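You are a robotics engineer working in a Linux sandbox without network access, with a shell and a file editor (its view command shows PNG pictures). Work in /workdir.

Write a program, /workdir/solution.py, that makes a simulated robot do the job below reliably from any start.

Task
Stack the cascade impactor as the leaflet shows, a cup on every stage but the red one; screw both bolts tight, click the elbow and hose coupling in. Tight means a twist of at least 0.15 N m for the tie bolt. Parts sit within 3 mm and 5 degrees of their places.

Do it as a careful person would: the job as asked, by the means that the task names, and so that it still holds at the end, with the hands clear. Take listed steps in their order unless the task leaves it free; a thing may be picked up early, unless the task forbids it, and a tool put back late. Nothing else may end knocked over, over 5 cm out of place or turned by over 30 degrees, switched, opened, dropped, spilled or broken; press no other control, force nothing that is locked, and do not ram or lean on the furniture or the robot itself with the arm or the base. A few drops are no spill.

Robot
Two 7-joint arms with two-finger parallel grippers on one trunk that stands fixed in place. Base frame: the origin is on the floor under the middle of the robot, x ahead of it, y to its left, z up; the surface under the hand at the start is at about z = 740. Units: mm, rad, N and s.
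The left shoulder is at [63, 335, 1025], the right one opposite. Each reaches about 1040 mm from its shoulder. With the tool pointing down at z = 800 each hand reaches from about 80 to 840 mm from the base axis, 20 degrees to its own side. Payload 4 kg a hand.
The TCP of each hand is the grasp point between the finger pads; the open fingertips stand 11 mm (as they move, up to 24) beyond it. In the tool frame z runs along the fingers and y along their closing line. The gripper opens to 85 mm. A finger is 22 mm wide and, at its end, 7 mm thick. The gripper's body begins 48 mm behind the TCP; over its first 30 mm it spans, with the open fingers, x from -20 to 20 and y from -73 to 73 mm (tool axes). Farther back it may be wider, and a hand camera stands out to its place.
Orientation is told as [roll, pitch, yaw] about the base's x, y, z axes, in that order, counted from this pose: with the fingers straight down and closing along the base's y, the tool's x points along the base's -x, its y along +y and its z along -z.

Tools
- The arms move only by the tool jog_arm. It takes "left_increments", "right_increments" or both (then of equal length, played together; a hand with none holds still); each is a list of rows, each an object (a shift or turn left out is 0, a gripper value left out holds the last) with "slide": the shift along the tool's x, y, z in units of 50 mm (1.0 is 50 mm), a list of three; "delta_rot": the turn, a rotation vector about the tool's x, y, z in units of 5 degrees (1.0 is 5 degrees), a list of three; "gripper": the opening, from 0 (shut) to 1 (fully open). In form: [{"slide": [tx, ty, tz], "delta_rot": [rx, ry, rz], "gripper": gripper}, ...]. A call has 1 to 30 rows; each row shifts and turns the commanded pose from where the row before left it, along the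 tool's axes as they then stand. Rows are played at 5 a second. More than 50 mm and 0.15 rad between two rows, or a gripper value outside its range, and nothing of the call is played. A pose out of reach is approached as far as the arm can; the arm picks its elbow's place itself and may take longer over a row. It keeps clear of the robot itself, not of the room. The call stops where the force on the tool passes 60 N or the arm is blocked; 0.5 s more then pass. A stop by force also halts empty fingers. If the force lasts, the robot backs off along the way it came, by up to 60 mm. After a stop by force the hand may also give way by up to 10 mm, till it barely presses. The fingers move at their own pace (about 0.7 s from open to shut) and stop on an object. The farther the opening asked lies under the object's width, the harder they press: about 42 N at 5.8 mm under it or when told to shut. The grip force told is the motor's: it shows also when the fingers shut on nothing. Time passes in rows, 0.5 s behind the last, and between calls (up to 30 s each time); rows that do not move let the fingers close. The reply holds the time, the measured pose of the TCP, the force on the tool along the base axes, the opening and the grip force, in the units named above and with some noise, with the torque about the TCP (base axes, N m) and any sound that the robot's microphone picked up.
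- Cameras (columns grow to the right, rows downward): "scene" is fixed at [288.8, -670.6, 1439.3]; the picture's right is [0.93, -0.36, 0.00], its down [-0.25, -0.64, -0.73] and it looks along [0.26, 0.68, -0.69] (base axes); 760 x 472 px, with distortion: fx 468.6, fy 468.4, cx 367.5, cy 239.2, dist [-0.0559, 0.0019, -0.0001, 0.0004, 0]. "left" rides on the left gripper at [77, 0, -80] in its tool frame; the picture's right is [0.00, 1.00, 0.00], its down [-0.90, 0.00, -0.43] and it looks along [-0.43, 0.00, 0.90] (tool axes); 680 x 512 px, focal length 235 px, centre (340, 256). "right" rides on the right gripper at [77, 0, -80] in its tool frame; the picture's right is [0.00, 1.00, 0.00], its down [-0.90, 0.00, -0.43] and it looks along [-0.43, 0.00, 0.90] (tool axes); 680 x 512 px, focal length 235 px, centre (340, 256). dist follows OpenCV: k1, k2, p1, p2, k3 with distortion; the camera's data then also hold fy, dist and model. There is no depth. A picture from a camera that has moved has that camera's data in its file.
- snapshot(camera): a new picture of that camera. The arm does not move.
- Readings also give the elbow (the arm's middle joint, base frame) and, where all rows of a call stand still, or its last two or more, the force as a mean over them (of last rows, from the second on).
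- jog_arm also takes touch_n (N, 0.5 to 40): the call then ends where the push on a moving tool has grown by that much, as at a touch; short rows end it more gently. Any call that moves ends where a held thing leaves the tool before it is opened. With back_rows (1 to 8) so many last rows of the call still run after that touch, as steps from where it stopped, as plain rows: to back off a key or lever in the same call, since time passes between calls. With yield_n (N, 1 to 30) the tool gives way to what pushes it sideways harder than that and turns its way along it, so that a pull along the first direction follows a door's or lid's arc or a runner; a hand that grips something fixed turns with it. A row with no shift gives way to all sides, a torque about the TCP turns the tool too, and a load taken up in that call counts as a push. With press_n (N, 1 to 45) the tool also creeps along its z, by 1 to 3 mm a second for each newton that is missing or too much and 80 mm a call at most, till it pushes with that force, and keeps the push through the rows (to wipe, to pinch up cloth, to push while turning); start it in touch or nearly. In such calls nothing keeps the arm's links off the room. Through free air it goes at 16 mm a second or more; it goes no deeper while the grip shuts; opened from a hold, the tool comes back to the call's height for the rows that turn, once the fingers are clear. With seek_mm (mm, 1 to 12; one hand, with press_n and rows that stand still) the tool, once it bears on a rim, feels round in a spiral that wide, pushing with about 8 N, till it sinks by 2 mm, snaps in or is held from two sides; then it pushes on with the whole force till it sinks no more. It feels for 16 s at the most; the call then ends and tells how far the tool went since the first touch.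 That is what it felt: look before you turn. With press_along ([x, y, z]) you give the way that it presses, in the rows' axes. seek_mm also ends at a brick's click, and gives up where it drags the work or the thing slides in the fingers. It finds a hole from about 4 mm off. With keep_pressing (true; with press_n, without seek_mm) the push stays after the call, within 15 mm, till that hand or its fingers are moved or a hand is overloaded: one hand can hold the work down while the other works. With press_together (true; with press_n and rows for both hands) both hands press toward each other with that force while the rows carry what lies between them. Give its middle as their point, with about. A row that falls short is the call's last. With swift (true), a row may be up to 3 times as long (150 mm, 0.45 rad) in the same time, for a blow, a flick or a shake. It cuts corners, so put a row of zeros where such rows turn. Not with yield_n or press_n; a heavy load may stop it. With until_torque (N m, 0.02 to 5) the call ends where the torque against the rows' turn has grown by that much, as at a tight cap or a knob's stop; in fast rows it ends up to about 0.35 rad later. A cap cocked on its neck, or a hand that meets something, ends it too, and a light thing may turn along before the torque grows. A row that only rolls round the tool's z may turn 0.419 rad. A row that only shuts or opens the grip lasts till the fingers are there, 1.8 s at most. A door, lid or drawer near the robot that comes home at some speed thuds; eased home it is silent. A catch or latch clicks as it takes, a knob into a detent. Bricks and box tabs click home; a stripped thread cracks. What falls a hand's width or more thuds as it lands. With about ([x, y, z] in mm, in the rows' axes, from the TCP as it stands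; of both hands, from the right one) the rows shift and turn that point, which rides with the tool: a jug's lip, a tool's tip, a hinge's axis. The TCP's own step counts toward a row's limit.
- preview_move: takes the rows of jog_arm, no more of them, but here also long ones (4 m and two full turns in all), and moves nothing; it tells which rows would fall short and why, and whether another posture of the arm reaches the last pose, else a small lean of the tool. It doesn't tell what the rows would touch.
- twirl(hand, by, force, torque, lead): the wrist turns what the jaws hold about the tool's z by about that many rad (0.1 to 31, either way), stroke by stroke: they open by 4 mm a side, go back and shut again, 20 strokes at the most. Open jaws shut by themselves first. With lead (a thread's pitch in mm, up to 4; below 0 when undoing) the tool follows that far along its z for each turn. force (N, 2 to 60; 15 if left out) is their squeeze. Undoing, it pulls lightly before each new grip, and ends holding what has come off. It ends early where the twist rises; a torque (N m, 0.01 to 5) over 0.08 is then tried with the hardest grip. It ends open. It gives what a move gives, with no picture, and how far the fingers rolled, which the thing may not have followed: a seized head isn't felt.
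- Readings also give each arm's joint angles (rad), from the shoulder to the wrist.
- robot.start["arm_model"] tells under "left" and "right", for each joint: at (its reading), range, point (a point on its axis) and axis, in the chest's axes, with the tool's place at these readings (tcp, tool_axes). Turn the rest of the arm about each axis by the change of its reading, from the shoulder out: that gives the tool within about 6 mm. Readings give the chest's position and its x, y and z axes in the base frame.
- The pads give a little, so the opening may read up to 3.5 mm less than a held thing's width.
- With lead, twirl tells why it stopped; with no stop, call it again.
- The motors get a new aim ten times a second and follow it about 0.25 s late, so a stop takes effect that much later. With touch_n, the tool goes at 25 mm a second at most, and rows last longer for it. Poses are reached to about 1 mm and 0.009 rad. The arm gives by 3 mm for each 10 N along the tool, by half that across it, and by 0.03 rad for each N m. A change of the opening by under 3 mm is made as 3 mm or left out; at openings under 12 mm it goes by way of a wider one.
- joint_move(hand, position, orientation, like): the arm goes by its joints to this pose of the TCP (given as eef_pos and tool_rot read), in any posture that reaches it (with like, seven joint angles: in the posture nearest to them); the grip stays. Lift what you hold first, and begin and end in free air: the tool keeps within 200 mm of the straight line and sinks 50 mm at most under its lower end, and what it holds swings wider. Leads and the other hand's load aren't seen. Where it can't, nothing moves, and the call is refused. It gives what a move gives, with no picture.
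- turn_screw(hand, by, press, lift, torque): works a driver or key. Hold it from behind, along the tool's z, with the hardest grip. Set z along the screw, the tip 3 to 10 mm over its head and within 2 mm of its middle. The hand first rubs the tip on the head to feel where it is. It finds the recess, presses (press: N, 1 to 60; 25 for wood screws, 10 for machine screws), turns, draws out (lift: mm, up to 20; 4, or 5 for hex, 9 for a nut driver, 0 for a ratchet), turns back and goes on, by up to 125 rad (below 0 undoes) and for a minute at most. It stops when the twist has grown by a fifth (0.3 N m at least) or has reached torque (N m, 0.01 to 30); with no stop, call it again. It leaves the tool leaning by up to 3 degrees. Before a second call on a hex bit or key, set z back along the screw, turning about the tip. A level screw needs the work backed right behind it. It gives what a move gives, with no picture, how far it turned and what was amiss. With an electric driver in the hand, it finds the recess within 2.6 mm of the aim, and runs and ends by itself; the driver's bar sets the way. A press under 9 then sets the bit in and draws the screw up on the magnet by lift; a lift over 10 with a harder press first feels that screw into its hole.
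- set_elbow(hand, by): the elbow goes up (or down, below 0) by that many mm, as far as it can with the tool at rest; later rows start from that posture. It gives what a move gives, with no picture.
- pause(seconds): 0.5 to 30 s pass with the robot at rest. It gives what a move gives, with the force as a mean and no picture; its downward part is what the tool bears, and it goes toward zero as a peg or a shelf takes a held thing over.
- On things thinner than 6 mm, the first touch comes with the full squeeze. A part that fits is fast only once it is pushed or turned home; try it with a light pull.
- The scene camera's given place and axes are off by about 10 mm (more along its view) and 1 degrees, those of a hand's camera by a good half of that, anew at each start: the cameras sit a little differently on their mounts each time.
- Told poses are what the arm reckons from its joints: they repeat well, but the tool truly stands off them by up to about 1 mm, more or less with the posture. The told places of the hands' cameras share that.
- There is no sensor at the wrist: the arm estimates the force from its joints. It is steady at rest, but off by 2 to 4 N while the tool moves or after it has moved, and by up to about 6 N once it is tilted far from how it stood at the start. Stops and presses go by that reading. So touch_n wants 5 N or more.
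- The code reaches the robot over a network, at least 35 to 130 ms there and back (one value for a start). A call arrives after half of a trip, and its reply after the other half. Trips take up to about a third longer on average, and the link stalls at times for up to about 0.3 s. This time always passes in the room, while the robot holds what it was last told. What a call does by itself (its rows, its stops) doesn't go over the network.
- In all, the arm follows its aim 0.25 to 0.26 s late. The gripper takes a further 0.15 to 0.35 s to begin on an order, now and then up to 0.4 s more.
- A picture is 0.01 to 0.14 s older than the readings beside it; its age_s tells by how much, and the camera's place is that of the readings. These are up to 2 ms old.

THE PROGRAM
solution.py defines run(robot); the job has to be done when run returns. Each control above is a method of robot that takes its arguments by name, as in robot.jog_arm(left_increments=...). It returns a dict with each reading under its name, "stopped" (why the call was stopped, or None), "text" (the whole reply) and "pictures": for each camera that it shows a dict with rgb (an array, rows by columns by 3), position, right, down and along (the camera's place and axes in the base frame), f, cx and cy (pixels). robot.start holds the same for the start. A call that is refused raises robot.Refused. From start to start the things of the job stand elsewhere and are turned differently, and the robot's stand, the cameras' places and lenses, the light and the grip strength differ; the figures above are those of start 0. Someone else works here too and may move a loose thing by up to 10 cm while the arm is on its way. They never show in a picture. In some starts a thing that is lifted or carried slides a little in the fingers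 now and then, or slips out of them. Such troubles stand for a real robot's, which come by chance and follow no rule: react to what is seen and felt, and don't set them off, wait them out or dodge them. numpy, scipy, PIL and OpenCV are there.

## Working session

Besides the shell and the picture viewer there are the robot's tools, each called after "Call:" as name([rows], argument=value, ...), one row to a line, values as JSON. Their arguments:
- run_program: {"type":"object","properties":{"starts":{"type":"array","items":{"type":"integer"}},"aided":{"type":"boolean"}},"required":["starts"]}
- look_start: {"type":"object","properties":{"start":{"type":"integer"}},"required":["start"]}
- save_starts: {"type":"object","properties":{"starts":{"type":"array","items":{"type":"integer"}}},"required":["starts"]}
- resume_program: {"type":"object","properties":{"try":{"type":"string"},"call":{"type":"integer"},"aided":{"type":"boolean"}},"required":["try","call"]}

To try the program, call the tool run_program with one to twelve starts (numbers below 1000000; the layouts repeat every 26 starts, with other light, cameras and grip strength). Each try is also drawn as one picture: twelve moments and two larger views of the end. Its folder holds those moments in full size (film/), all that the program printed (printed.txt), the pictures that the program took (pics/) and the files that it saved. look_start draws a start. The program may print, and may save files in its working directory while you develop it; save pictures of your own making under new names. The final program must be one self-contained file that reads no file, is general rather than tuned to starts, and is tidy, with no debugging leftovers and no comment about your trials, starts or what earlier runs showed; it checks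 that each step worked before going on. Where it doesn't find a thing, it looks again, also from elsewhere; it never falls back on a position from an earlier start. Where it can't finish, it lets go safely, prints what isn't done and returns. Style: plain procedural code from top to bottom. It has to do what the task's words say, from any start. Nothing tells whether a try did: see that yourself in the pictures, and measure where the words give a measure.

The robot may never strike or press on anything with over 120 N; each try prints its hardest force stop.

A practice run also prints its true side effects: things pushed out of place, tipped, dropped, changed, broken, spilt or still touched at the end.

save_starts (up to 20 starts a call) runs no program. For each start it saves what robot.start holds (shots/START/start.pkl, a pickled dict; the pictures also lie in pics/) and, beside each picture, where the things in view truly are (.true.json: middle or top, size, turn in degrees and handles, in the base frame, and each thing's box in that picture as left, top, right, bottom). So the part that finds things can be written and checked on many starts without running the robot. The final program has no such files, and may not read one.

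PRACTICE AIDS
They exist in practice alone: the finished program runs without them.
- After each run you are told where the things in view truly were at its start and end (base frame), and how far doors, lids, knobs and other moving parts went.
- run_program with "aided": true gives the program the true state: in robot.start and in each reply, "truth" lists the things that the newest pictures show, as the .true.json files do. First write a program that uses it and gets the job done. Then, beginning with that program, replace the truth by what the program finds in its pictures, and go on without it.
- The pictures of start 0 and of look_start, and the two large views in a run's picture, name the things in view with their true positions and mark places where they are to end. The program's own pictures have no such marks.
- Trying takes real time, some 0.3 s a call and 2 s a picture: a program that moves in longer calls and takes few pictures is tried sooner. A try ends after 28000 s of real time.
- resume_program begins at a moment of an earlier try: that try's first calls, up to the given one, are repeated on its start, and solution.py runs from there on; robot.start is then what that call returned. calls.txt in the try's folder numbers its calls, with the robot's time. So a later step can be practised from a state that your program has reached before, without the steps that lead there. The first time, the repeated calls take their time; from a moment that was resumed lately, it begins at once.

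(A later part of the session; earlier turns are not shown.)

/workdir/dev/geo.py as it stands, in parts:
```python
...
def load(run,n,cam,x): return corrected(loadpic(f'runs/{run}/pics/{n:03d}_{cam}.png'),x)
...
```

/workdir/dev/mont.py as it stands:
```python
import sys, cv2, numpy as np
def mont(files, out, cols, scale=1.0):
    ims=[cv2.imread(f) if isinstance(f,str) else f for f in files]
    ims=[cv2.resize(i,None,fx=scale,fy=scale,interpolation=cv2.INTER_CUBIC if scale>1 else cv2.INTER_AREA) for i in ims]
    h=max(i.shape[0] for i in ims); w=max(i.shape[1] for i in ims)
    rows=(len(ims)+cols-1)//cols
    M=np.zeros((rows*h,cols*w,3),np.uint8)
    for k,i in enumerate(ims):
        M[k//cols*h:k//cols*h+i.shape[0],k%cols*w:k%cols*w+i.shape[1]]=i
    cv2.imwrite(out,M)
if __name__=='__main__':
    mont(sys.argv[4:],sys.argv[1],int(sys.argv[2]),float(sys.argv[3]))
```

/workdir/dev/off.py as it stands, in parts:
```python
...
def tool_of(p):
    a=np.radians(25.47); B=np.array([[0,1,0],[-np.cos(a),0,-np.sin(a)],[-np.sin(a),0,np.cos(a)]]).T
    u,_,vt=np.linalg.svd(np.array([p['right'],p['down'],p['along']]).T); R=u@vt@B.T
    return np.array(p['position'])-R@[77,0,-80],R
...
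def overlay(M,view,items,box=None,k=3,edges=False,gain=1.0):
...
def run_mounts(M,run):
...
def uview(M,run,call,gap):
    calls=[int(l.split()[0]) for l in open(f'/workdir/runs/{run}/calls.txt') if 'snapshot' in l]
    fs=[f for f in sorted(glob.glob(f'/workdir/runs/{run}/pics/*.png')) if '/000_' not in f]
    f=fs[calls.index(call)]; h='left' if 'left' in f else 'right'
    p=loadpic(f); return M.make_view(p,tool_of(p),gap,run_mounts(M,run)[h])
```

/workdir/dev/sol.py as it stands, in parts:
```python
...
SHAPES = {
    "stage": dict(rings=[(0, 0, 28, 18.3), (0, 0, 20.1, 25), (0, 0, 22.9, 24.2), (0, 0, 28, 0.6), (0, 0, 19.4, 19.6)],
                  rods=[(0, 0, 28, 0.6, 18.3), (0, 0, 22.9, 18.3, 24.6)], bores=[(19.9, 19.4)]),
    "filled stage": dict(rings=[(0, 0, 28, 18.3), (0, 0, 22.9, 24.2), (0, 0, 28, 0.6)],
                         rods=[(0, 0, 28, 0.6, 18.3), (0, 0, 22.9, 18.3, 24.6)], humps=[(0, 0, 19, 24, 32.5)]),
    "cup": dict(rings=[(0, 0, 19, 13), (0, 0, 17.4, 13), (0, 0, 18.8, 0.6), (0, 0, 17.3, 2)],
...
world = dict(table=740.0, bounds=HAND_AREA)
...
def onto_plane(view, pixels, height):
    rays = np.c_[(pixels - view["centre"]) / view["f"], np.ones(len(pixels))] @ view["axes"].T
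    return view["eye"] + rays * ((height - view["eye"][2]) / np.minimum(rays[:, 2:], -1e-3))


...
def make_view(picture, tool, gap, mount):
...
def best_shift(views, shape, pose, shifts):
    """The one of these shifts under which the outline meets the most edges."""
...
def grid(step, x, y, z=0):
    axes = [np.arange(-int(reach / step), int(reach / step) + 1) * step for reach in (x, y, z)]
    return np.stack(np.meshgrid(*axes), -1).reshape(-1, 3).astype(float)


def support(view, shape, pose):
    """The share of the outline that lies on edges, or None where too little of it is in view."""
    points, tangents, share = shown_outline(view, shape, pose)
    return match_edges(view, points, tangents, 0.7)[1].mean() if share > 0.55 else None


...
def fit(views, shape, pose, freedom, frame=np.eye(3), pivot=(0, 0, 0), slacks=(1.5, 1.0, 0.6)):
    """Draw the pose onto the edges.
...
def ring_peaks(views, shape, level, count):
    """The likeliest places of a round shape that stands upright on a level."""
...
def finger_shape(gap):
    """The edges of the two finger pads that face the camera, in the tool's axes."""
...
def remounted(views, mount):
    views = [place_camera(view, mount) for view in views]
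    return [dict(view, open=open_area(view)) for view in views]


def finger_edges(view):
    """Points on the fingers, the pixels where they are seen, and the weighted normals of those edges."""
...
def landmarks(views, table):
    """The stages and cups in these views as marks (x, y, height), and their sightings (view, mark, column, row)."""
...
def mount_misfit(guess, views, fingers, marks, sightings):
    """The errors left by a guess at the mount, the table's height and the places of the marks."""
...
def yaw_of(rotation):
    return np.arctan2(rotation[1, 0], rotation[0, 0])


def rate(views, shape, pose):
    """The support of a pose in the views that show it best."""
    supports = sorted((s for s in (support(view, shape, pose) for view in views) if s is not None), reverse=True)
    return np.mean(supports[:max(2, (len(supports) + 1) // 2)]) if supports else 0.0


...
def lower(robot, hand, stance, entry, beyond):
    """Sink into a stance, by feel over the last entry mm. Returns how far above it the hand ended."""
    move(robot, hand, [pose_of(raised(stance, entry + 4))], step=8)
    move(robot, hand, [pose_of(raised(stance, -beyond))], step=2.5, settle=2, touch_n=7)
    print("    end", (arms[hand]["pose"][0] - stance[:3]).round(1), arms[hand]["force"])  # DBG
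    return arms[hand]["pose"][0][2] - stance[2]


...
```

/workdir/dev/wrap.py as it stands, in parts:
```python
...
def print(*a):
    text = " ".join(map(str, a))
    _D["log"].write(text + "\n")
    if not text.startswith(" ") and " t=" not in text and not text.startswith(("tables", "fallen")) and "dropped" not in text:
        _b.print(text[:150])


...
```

View /workdir/view/a.png

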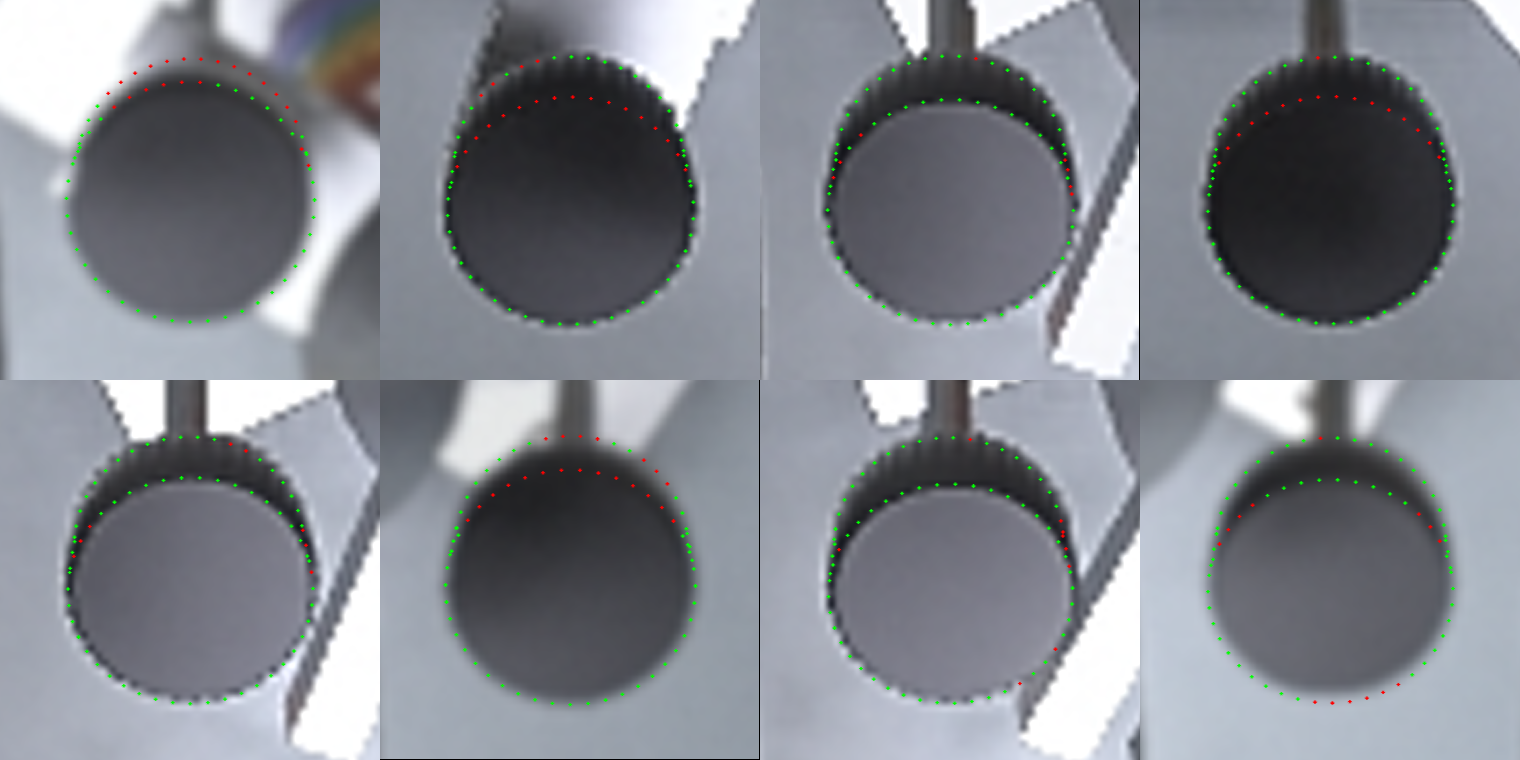

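```bash
cd /workdir/dev; cat > t18.py <<'EOF'
from off import *
sys.path.insert(0,'/workdir'); import solution as M
run='035_start204'; mt=run_mounts(M,run); M.world['table']=740
calls=[int(l.split()[0]) for l in open(f'/workdir/runs/{run}/calls.txt') if 'snapshot' in l]
fs=[f for f in sorted(glob.glob(f'/workdir/runs/{run}/pics/*.png')) if '/000_' not in f]
pose=(np.r_[650,30,740.],np.eye(3)); shape=dict(lines=M.SHAPES['base']['lines'],rings=M.SHAPES['base']['rings'][2:])
for c,f in zip(calls,fs):
    if c>400: break
    v=uview(M,run,c,56)
    p=M.best_shift([v],shape,pose,M.grid(1.5,6,6)); p=M.fit([v],shape,p,(3,3,0,0,0,0.05)); r=M.rate([v],shape,p)
    if r>0.25: print(c,f[-9:-4],(p[0][:2]).round(1),round(np.degrees(M.yaw_of(p[1])),1),round(r,2),end=' | ')
print()
from multiprocessing import Pool
def g(s):
    M.world['table']=740.; return s,run_mounts(M,f'035_start{s}')
for s,m in Pool(5).map(g,range(200,210)): print(s,m['left'][:3].round(1),round(m['leftt'],1),m['right'][:3].round(1),round(m['rightt'],1))
EOF
nproc; python t18.py
```

```text
2
10 _left [650.1  27.5] -0.0 0.61 | 12 _left [649.7  27.8] -0.1 0.62 | 14 _left [649.7  29.3] 0.0 0.69 | 16 _left [650.4  29.1] -0.2 0.72 | 20 right [647.4  26.9] 0.2 0.46 | 22 right [648.8  28.1] 0.4 0.45 | 24 right [648.9  29.4] 0.0 0.51 | 26 right [648.  29.] -0.1 0.6 | 46 _left [649.9  29.3] -0.0 0.64 | 52 _left [649.9  29.4] 0.1 0.66 | 60 _left [650.   29.6] -0.1 0.68 | 66 _left [649.8  29.1] 0.1 0.65 | 68 _left [649.5  29.6] 0.0 0.51 | 74 _left [649.8  29.5] -0.0 0.66 | 80 _left [650.  29.] 0.2 0.58 | 84 right [648.9  27.4] -0.2 0.53 | 93 right [647.5  28.6] -0.9 0.41 | 95 right [648.2  28.6] -0.0 0.41 | 97 right [648.6  30.7] -0.4 0.53 | 99 right [647.6  30.5] -0.9 0.45 | 101 right [648.8  30.5] -0.1 0.39 | 107 right [648.4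  30.3] 0.1 0.51 | 113 right [648.8  31.1] 0.5 0.49 | 123 _left [649.8  29.5] -0.0 0.71 | 130 _left [649.6  29.3] 0.1 0.57 | 140 right [648.2  30.2] 0.2 0.52 | 146 right [648.8  31.1] 0.5 0.44 | 150 _left [651.3  30.4] 0.0 0.41 | 156 _left [650.1  29.3] -0.0 0.67 | 163 _left [649.9  29.3] 0.0 0.59 | 173 right [648.3  30.2] 0.1 0.51 | 179 right [649.   31.2] 0.3 0.43 | 189 _left [650.1  29.4] 0.0 0.67 | 196 _left [649.8  29.2] 0.0 0.55 | 206 right [648.6  30.8] 0.2 0.53 | 212 right [649.1  28.1] 0.0 0.43 | 216 _left [650.   27.8] -0.2 0.57 | 222 _left [649.9  29.5] -0.0 0.6 | 229 _left [649.6  29.3] 0.2 0.55 | 239 right [648.7  30.5] 0.1 0.49 | 245 right [649.1  27.9] 0.0 0.43 | 255 _left [649.8  29. ] 0.0 0.59 | 261 _left [649.5  29.1] 0.2 0.56 | 269 _left [650.   29.5] -0.0 0.59 | 276 _left [649.4  30. ] 0.1 0.4 | 286 right [649.   28.2] -0.1 0.4 | 297 right [645.7  30.5] -2.9 0.43 | 301 _left [646.2  33.1] -2.9 0.37 | 307 _left [645.9  32.5] -2.4 0.45 | 314 _left [645.6  31.5] -2.4 0.43 | 318 _left [645.6  32.7] -2.1 0.47 | 324 _left [647.6  32.5] 0.0 0.35 | 331 _left [645.5  31.7] -2.2 0.4 | 335 right [645.5  32.6] -2.1 0.42 | 341 right [644.3  33.7] -2.4 0.39 | 348 right [644.5  31. ] -2.2 0.33 | 352 _left [645.1  31.7] -2.2 0.42 | 366 right [644.5  30.9] -2.3 0.36 | 378 right [644.9  29.5] 0.8 0.43 | 384 right [644.7  33.1] -2.4 0.36 | 398 right [644.3  31.3] -2.4 0.44 | 
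200 [-4.8  1.8  6.8] 740.7 [-0.4  0.3 -4.9] 740.5
201 [-2.8 -1.1 11.3] 740.1 [-3.5 -1.4  2.2] 740.2
202 [ 3.5  3.7 -7.9] 740.0 [  1.9   2.8 -11. ] 740.3
203 [1.7 2.7 4.3] 740.6 [ 3.7  1.1 -8. ] 740.2
204 [  8.1  -2.6 -10. ] 740.1 [  0.5   0.6 -14.7] 735.9
205 [ 3.1 -2.7  6.7] 740.4 [-3.7 -2.   3.4] 739.9
206 [-3.9 -1.  10.4] 739.6 [-2.4  1.5  3.7] 739.8
207 [-11.1   2.9  15.1] 739.9 [-1.5 -0.6  1.3] 739.5
208 [-3.7  2.  -0.7] 740.8 [-2.8 -8.4 -1.3] 739.9
209 [ 2.9  1.4 -4.2] 739.6 [ 3.2 -0.4 -9.2] 739.2
```

```bash
cd /workdir/dev
cat > t19.py <<'EOF'
from off import *
sys.path.insert(0,'/workdir'); import solution as M
run='035_start204'; mt=run_mounts(M,run); M.world['table']=740
ims=[]
for call,gap in ((20,85.2),(22,36)):
    v=uview(M,run,call,gap)
    for dz in (0,4.1):
        m=mt['right']+np.r_[np.array([-0.47,0,1])*dz,0,0,0]
        w=M.remounted([v],m)[0]
        ims.append(overlay(M,w,[(M.finger_shape(gap),w['tool'])],box=(200,230,480,360),k=3.4,gain=1.8,edges=True))
mont(ims,'/workdir/view/a.png',2)
EOF
python t19.py
```

```text
(no output)
```

View /workdir/view/a.png

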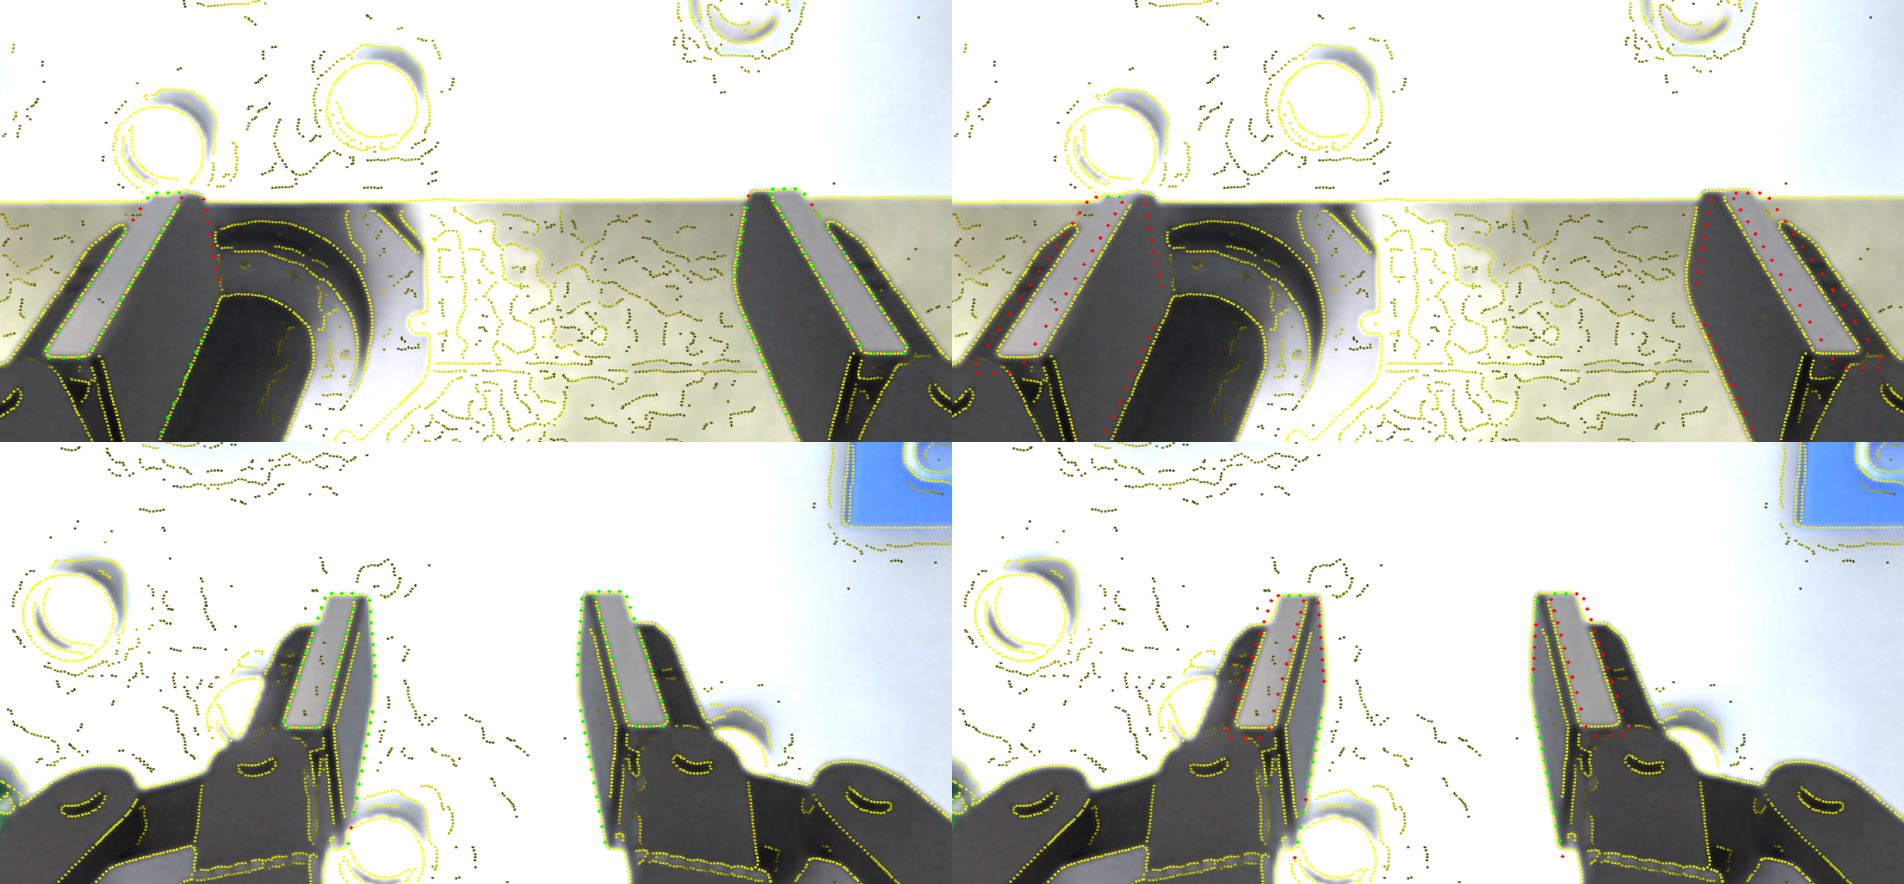

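```bash
cd /workdir/dev; cat > t20.py <<'EOF'
from off import *
sys.path.insert(0,'/workdir'); import solution as M
run='035_start204'; mt=run_mounts(M,run); M.world['table']=740
V=[uview(M,run,c,g) for c,g in zip((20,22,24,26),(85.2,36,85.2,36))]
for T in (740,735.9):
    marks,s=M.landmarks(V,T)
    for i,m in enumerate(marks):
        print(T,m.round(1),[(int(a[0]),M.onto_plane(V[int(a[0])],a[None,2:],740+m[2])[0,:2].round(1).tolist()) for a in s if a[1]==i])
for n,v in enumerate(V):
    for kind in ('stage','cup'):
        sh=M.SHAPES[kind]; out=[]
        for spot in M.ring_peaks([v],sh,740,9):
            p=M.fit([v],sh,(spot,np.eye(3)),M.SLIDE); out.append((p[0][:2].round().astype(int).tolist(),round(M.support(v,sh,p) or 0,2)))
        print(n,kind,[o for o in out if o[1]>0.28])
EOF
python t20.py
```

```text
740 [470.5 -51.9  20. ] [(0, [470.5, -51.9]), (2, [472.0, -50.1]), (3, [471.0, -50.3])]
740 [477.5  99.   20. ] [(0, [477.5, 99.0]), (1, [478.3, 99.0]), (3, [477.3, 101.5])]
740 [ 527.  -197.9   11. ] [(0, [527.0, -197.9]), (2, [529.1, -194.6]), (3, [527.0, -194.7])]
740 [ 457.7 -254.7   11. ] [(0, [457.7, -254.7]), (1, [460.2, -254.9]), (3, [458.0, -252.4])]
740 [ 502.1 -413.3   11. ] [(0, [502.1, -413.3]), (3, [501.9, -412.6])]
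740 [ 575.9 -119.6   11. ] [(0, [575.9, -119.6]), (1, [578.3, -119.4]), (2, [578.2, -116.8])]
740 [568.2 171.1  20. ] [(1, [568.2, 171.1]), (2, [568.6, 174.0]), (3, [566.8, 173.6])]
740 [ 640.2 -626.1   11. ] [(1, [640.2, -626.1])]
740 [ 715.6 -550.7   11. ] [(1, [715.6, -550.7])]
740 [ 640.4 -550.8   11. ] [(1, [640.4, -550.8])]
740 [ 715.5 -626.1   11. ] [(1, [715.5, -626.1])]
740 [775.   31.4  11. ] [(1, [775.0, 31.4]), (2, [775.1, 33.5]), (3, [773.7, 33.8])]
740 [674.  173.2  20. ] [(2, [674.0, 173.2]), (3, [671.6, 173.1])]
740 [485.5 296.1  20. ] [(2, [485.5, 296.1]), (3, [484.2, 296.1])]
740 [482.4 385.   20. ] [(2, [482.4, 385.0])]
740 [602.  399.4  20. ] [(2, [602.0, 399.4])]
740 [ 441.1 -157.7   11. ] [(2, [441.1, -157.7]), (3, [439.7, -158.4])]
735.9 [470.  -49.1  20. ] [(0, [470.7, -52.1]), (2, [472.2, -50.0]), (3, [470.8, -50.2])]
735.9 [476.6 103.8  20. ] [(0, [477.2, 98.9]), (1, [478.7, 99.0]), (3, [477.2, 101.5])]
735.9 [ 526.9 -196.7   11. ] [(0, [527.0, -197.9]), (2, [529.2, -194.4]), (3, [527.1, -194.8])]
735.9 [ 456.8 -254.1   11. ] [(0, [457.7, -254.7]), (1, [460.3, -254.9]), (3, [458.0, -252.3])]
735.9 [ 438.5 -159.1   11. ] [(0, [439.6, -160.7]), (2, [441.5, -157.7]), (3, [439.8, -158.7])]
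735.9 [ 501.9 -414.6   11. ] [(0, [502.2, -413.3]), (2, [503.7, -412.0]), (3, [501.9, -412.5])]
735.9 [ 576.5 -117.4   11. ] [(0, [575.9, -119.6]), (1, [578.3, -119.6]), (2, [578.3, -116.9])]
735.9 [567.  176.7  20. ] [(1, [568.4, 171.0]), (2, [568.6, 173.7]), (3, [566.7, 173.3])]
735.9 [ 639.7 -630.    11. ] [(1, [640.1, -626.1])]
735.9 [ 716.1 -553.7   11. ] [(1, [715.6, -550.7])]
735.9 [ 639.9 -553.8   11. ] [(1, [640.4, -550.8])]
735.9 [ 716. -630.   11.] [(1, [715.5, -626.1])]
735.9 [776.   35.3  11. ] [(1, [774.8, 31.3]), (2, [775.1, 33.4]), (3, [773.5, 33.7])]
735.9 [673.6 176.3  20. ] [(2, [673.7, 173.0]), (3, [671.7, 173.1])]
735.9 [483.5 301.   20. ] [(2, [485.9, 296.2]), (3, [484.4, 296.1])]
735.9 [480.2 390.8  20. ] [(2, [482.6, 385.0])]
735.9 [600.7 404.4  20. ] [(2, [601.6, 398.4])]
0 stage [([471, -52], 0.47), ([477, 99], 0.44), ([526, -199], 0.29), ([653, 37], 0.31)]
0 cup [([527, -198], 0.54), ([754, -551], 0.35), ([754, -626], 0.33), ([679, -626], 0.37), ([458, -255], 0.5), ([679, -551], 0.37), ([502, -413], 0.52), ([576, -120], 0.53), ([470, -47], 0.37)]
1 stage [([478, 99], 0.46), ([568, 171], 0.52), ([649, 37], 0.29), ([467, -256], 0.32)]
1 cup [([640, -626], 0.45), ([716, -551], 0.42), ([640, -551], 0.44), ([716, -626], 0.43), ([578, -119], 0.55), ([460, -255], 0.54), ([775, 31], 0.45), ([474, 109], 0.41)]
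2 stage [([472, -50], 0.57), ([569, 174], 0.48), ([674, 173], 0.46), ([486, 296], 0.5), ([579, -116], 0.29), ([482, 385], 0.48), ([602, 399], 0.43)]
2 cup [([578, -117], 0.48), ([775, 33], 0.51), ([441, -158], 0.52), ([529, -195], 0.6), ([468, -49], 0.48), ([599, 411], 0.42), ([912, -126], 0.29), ([482, 306], 0.38), ([569, 180], 0.33)]
3 stage [([471, -50], 0.44), ([477, 102], 0.53), ([672, 173], 0.49), ([567, 174], 0.45), ([484, 296], 0.43), ([652, 32], 0.33), ([437, -156], 0.29)]
3 cup [([527, -195], 0.52), ([470, -50], 0.42), ([774, 34], 0.51), ([458, -252], 0.53), ([440, -158], 0.45), ([771, -350], 0.35), ([477, 106], 0.39), ([502, -413], 0.52), ([503, -402], 0.32)]
```

```bash
cd /workdir; cat runs/035_start204/pics/026_right.json; echo; python - <<'EOF'
import json,glob,collections
seen={}
for f in glob.glob('runs/*/pics/000_[lr]*.json')+glob.glob('shots/*/pics/000_[lr]*.json')+glob.glob('shots/*/pics/*[lr][ei]*t.json'):
    if 'true' in f: continue
    d=json.load(open(f)); k=f.split('/')[1].split('start')[-1]+f[-10:-5]
    seen[k]=(tuple(sorted(d)),d.get('f'),d.get('cx'),d.get('cy'),d.get('width'),d.get('height'))
print(len(seen),collections.Counter(v[0] for v in seen.values()))
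fs=sorted(v[1] for v in seen.values()); print(fs[:8],fs[-8:]); print(collections.Counter(v[2:] for v in seen.values()))
print({k:v[1] for k,v in seen.items() if k.startswith('20') and len(k)==8})
EOF
```

```text
{"position": [532.4, -299.8, 1079.9], "right": [0.0002, -1.0, 0.0008], "down": [-0.9837, -0.0, 0.1801], "along": [-0.1801, -0.0008, -0.9837], "f": 234.6, "cx": 340.0, "cy": 256.0, "age_s": 0.022}
192 Counter({('age_s', 'along', 'cx', 'cy', 'down', 'f', 'position', 'right'): 192})
[234.6, 234.6, 234.6, 234.6, 234.6, 234.6, 234.6, 234.6] [234.6, 234.6, 234.6, 234.6, 234.6, 234.6, 234.6, 234.6]
Counter({(340.0, 256.0, None, None): 192})
{'207_left': 234.6, '207right': 234.6, '208_left': 234.6, '208right': 234.6, '205_left': 234.6, '205right': 234.6, '202_left': 234.6, '202right': 234.6, '203_left': 234.6, '203right': 234.6, '200_left': 234.6, '200right': 234.6, '206_left': 234.6, '206right': 234.6, '209_left': 234.6, '209right': 234.6, '204_left': 234.6, '204right': 234.6, '201_left': 234.6, '201right': 234.6}
```

```bash
cd /workdir/dev; cat > t21.py <<'EOF'
from off import *
sys.path.insert(0,'/workdir'); import solution as M
from scipy.optimize import least_squares
def views(run,h):
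    fs=[x for x in sorted(glob.glob(f'/workdir/runs/{run}/pics/*_{h}.png')) if '000_' not in x][:4]
    return [M.make_view(p,tool_of(p),g,np.zeros(6)) for p,g in zip(map(loadpic,fs),(85.2,36,85.2,36))]
def one(a):
    run,h=a; M.world['table']=740.; mt=run_mounts(M,run)
    V=M.remounted(views(run,h),mt[h]); F=[M.finger_edges(v) for v in V]; marks,s=M.landmarks(V,mt[h+'t'])
    g0=np.r_[mt[h],mt[h+'t'],marks[:,:2].ravel()]
    def e(g,fixT):
        W=[dict(v,f=v['f']*(1+g[-1])) for v in V]
        return np.r_[M.mount_misfit(g[:-1],W,F,marks,s),(g[6]-740)*fixT]
    r0=least_squares(M.mount_misfit,g0,loss='cauchy',f_scale=0.3,x_scale='jac',args=(V,F,marks,s))
    r1=least_squares(e,np.r_[g0,0],loss='cauchy',f_scale=0.3,x_scale='jac',args=(0,))
    r2=least_squares(e,np.r_[g0,0],loss='cauchy',f_scale=0.3,x_scale='jac',args=(30,))
    return f"{run} {h:5} n{len(s)-len(marks):3} T {r0.x[6]:.1f} c {r0.cost:.2f} | f free {100*r1.x[-1]:5.2f}% T {r1.x[6]:.1f} c {r1.cost:.2f} | T fixed {100*r2.x[-1]:5.2f}% c {r2.cost:.2f} {r2.x[:3].round(1)} {np.degrees(r2.x[3:6]).round(2)}"
from multiprocessing import Pool
for l in Pool(2).map(one,[(f'035_start{s}',h) for s in range(200,210) for h in ('left','right')]): print(l)
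EOF
OMP_NUM_THREADS=1 python t21.py
```

```text
035_start200 left  n 24 T 740.7 c 1.25 | f free -0.78% T 742.5 c 1.19 | T fixed  0.27% c 1.29 [-4.7  1.8  6.7] [-0.19  0.76  0.07]
035_start200 right n 27 T 740.5 c 1.27 | f free -0.94% T 742.7 c 1.21 | T fixed  0.21% c 1.30 [-0.3  0.3 -5.1] [-0.41 -0.09 -0.13]
035_start201 left  n 21 T 740.1 c 1.42 | f free -0.53% T 741.3 c 1.39 | T fixed  0.03% c 1.43 [-2.8 -1.1 11.3] [-0.12  0.35  0.42]
035_start201 right n 21 T 740.2 c 1.31 | f free -0.99% T 742.4 c 1.24 | T fixed  0.04% c 1.32 [-3.5 -1.4  2.2] [ 0.58 -0.07 -0.67]
035_start202 left  n 22 T 740.0 c 2.75 | f free  0.52% T 738.9 c 2.74 | T fixed  0.03% c 2.75 [ 3.5  3.7 -7.9] [ 0.08  0.12 -0.07]
035_start202 right n 24 T 740.3 c 2.09 | f free -0.43% T 741.3 c 2.09 | T fixed  0.12% c 2.10 [  1.9   2.8 -11.1] [0.39 0.13 0.14]
035_start203 left  n 21 T 740.5 c 0.80 | f free -0.75% T 742.2 c 0.75 | T fixed  0.19% c 0.83 [1.7 2.7 4.1] [0.4  0.27 0.39]
035_start203 right n 20 T 740.2 c 1.26 | f free  0.15% T 739.9 c 1.26 | T fixed  0.09% c 1.26 [ 3.8  1.1 -8. ] [-0.06  0.44 -0.25]
035_start204 left  n 27 T 740.1 c 1.13 | f free -1.41% T 743.3 c 1.04 | T fixed  0.02% c 1.14 [  8.1  -2.6 -10. ] [ 0.24  0.16 -0.45]
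035_start204 right n 20 T 736.0 c 1.72 | f free -0.29% T 736.6 c 1.71 | T fixed -1.72% c 1.80 [ -0.6   0.6 -13.2] [0.08 0.03 0.47]
035_start205 left  n 31 T 740.4 c 2.55 | f free  0.25% T 739.9 c 2.55 | T fixed  0.19% c 2.55 [ 3.2 -2.7  6.6] [ 0.2  -0.82  0.67]
035_start205 right n 18 T 739.9 c 2.27 | f free -0.27% T 740.5 c 2.26 | T fixed -0.04% c 2.26 [-3.7 -2.   3.4] [-0.08 -0.4  -0.24]
035_start206 left  n 27 T 739.6 c 2.57 | f free  0.40% T 738.6 c 2.56 | T fixed -0.18% c 2.59 [-3.9 -1.  10.5] [-0.15  0.2  -0.06]
035_start206 right n 17 T 739.8 c 2.08 | f free -0.62% T 741.2 c 2.05 | T fixed -0.12% c 2.07 [-2.5  1.5  3.8] [ 0.16 -0.38 -0.22]
035_start207 left  n 25 T 739.9 c 1.09 | f free -0.73% T 741.6 c 1.02 | T fixed -0.05% c 1.08 [-11.1   2.9  15.2] [ 0.16 -0.18 -0.58]
035_start207 right n 20 T 739.5 c 1.64 | f free -0.27% T 740.1 c 1.63 | T fixed -0.22% c 1.63 [-1.6 -0.6  1.5] [ 0.31  0.93 -0.02]
035_start208 left  n 22 T 740.8 c 1.04 | f free -1.21% T 743.6 c 0.93 | T fixed  0.34% c 1.12 [-3.5  2.  -0.9] [ 0.28 -0.01 -0.48]
035_start208 right n 17 T 739.8 c 3.43 | f free  1.66% T 735.9 c 3.28 | T fixed  0.01% c 3.44 [-2.8 -8.4 -1.3] [-0.25  0.19 -0.11]
035_start209 left  n 10 T 739.9 c 1.92 | f free  0.19% T 739.5 c 1.92 | T fixed -0.03% c 1.92 [ 2.8  1.3 -4.3] [ 0.33 -0.3  -0.11]
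035_start209 right n 23 T 739.2 c 2.71 | f free  1.24% T 736.4 c 2.65 | T fixed -0.29% c 2.75 [ 3.  -0.4 -9. ] [-0.17 -0.09 -0.64]
```

```bash
cd /workdir/dev; cat > t22.py <<'EOF'
from off import *
sys.path.insert(0,'/workdir'); import solution as M
run='035_start204'; mt=run_mounts(M,run); M.world['table']=740
calls=[int(l.split()[0]) for l in open(f'/workdir/runs/{run}/calls.txt') if 'snapshot' in l]
fs=[f for f in sorted(glob.glob(f'/workdir/runs/{run}/pics/*.png')) if '/000_' not in f]
pose=(np.r_[650,30,740.],np.eye(3)); shape=dict(lines=M.SHAPES['base']['lines'])
for c,f in zip(calls,fs):
    if c>290: break
    v=uview(M,run,c,56)
    p=M.best_shift([v],shape,pose,M.grid(1.5,6,6)); p=M.fit([v],shape,p,(3,3,8,0,0,0.05)); r=M.rate([v],shape,p)
    if r>0.4: print(c,f[-9:-4],'H',round(v['eye'][2]-753),(p[0]).round(1),round(r,2))
EOF
python t22.py | sort -k2,2 -k4,4n | awk '{printf "%s%s",$0,(NR%3?" | ":"\n")}'
```

```text
68 _left H 156 [649.7  29.7 741.4] 0.77 | 46 _left H 162 [650.   29.8 740.5] 0.73 | 150 _left H 163 [650.6  30.1 741.3] 0.83
216 _left H 163 [650.1  28.  740.7] 0.9 | 74 _left H 173 [649.9  29.9 739.5] 0.72 | 123 _left H 191 [649.8  29.6 739.3] 0.79
52 _left H 192 [649.9  30.7 739.7] 0.78 | 80 _left H 203 [649.8  30.1 739.1] 0.69 | 60 _left H 205 [650.   28.4 740.3] 0.7
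156 _left H 218 [650.2  29.2 738.8] 0.79 | 130 _left H 222 [649.3  30.  738.6] 0.7 | 66 _left H 234 [649.7  30.  738.9] 0.8
189 _left H 238 [650.2  29.5 738.9] 0.79 | 163 _left H 250 [649.5  29.5 737.9] 0.69 | 222 _left H 257 [650.1  29.4 738.2] 0.76
196 _left H 269 [649.3  30.  737.6] 0.7 | 255 _left H 275 [649.9  29.1 738.1] 0.74 | 229 _left H 287 [649.   29.8 737.3] 0.69
261 _left H 305 [648.9  29.5 736.6] 0.7 | 10 _left H 341 [649.9  27.7 740.6] 0.85 | 12 _left H 341 [649.8  28.7 741.7] 0.85
14 _left H 341 [649.7  27.5 740.7] 0.79 | 16 _left H 341 [650.8  28.4 739.4] 0.8 | 269 _left H 347 [650.1  29.6 737. ] 0.77
276 _left H 378 [649.5  30.1 735.3] 0.56 | 84 right H 169 [648.8  27.3 739.3] 0.76 | 101 right H 175 [648.6  28.9 737.6] 0.67
95 right H 200 [648.7  30.5 737.6] 0.83 | 97 right H 200 [648.9  29.  737.1] 0.78 | 99 right H 200 [649.4  29.  736.5] 0.89
93 right H 201 [648.7  29.8 738.6] 0.84 | 107 right H 214 [648.7  30.6 738.3] 0.69 | 140 right H 225 [648.3  28.4 737.4] 0.79
113 right H 244 [648.2  28.5 736.9] 0.77 | 173 right H 244 [648.4  28.2 737.3] 0.78 | 146 right H 255 [648.   28.8 735.6] 0.67
206 right H 271 [648.7  30.8 738.2] 0.7 | 179 right H 275 [648.2  28.8 735. ] 0.68 | 239 right H 290 [648.8  28.8 736.2] 0.72
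212 right H 300 [648.6  29.  734.6] 0.69 | 245 right H 319 [648.6  29.  734.3] 0.66 | 20 right H 341 [648.8  30.7 737.1] 0.7
22 right H 341 [648.5  31.1 737.3] 0.72 | 24 right H 341 [648.3  30.6 734.5] 0.84 | 26 right H 342 [649.3  29.6 736.7] 0.76
286 right H 349 [649.3  27.8 745. ] 0.59 | 
```

```bash
cd /workdir/dev; cat ed.py; for i in 1 2 3; do cp p$i.py p${i}_035.bak; done; sed -n '/^def get_ready/,$p' p3.py; sed -n '/^def sight(/,/^def sight_load/p;/^def take(/,/^def tap/p;/^def install/,/^def next_cup/p' p3.py | grep -n "DBG"; sed -n '/^def calibrate/,/^# ---/p' p1.py | grep DBG; grep -n "mount" p2.py p3.py *test.py wrap.py
```

```text
def sub(f, a, b):
    f='/workdir/dev/'+f+'.py'; s=open(f).read(); assert s.count(a)==1,(f,a[:80],s.count(a)); open(f,'w').write(s.replace(a,b))
def fn(f, name, new):
    "replace a whole top-level function"
    import re
    f='/workdir/dev/'+f+'.py'; s=open(f).read()
    m=re.search(r'^def '+name+r'\(.*?(?=\n\n\n|\n  # DBG\n|\n?\Z)',s,re.S|re.M); assert m,name
    open(f,'w').write(s[:m.start()]+new.strip('\n')+s[m.end():] if new else s[:m.start()]+s[m.end()+3:])
def get_ready(robot):
    """Bring the arms to rest, find how the cameras sit and where everything is."""
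    read(robot.start)
    for hand in SIDE:
        unfold(robot, hand)
    views, tables = [], []
    for hand in SIDE:
        own = survey(robot, hand, LOOKOUTS * (1, SIDE[hand]))
        arms[hand]["mount"], table = calibrate(own)
        views += remounted(own, arms[hand]["mount"])
        tables.append(table)
    world["table"] = np.mean(tables)
    search(robot, ["base", "cone", *STAGES, *RACK_PLACES, *CUPS], views)
    world["bounds"] = bounds_of([position[:2] for position, _ in parts.values()])
    print("tables", np.round(tables, 1), "base", parts["base"][0].round(1), np.degrees(yaw_of(parts["base"][1])).round(1))  # DBG


def run(robot):
    steps = [step for stage in STAGES for step in (stage, "cup")][:-1]
    steps += ["cone", "bolt 1", "bolt 2", "tighten bolt 1", "tighten bolt 2", "elbow", "coupling"]
    try:
        get_ready(robot)
        while steps:
            if steps[0].startswith("tighten"):
                tighten(robot, steps[0].removeprefix("tighten "))
            else:
                install(robot, next_cup() if steps[0] == "cup" else steps[0])
            steps.pop(0)
    except (RuntimeError, robot.Refused) as trouble:
        print(f"Stopped: {trouble}. Not done: {', '.join(steps)}.")
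    for hand in SIDE:
        try:
            if arms[hand]["held"]:
                put_back(robot, hand)
            park(robot, hand)
        except (RuntimeError, robot.Refused) as trouble:
            print(f"The {hand} hand is not at rest: {trouble}.")
    if not steps:
        print("The impactor is assembled.")
8:    print(f"    sight {name} r={rating:.2f} moved {(pose[0] - parts[name][0]).round(1)} yaw {np.degrees(yaw_of(pose[1] @ parts[name][1].T)):.1f}", true_error(name, pose))  # DBG
28:        print(f"{name} t={world['reply']['clock']} {hand} cost {cost:.1f} at {stance[:3].round()} {np.degrees(stance[3:]).round()}")  # DBG
48:        print(f"  put cost {best_put(hand, name, arm['load'], place_for(name))[0]:.1f} at {stance[:3].round()} {np.degrees(stance[3:]).round()}")  # DBG
p2.py:419:    return make_view(reply["pictures"][hand], arm["pose"], arm["gap"], arm["mount"])
p3.py:547:        arms[hand]["mount"], table = calibrate(own)
p3.py:548:        views += remounted(own, arms[hand]["mount"])
```

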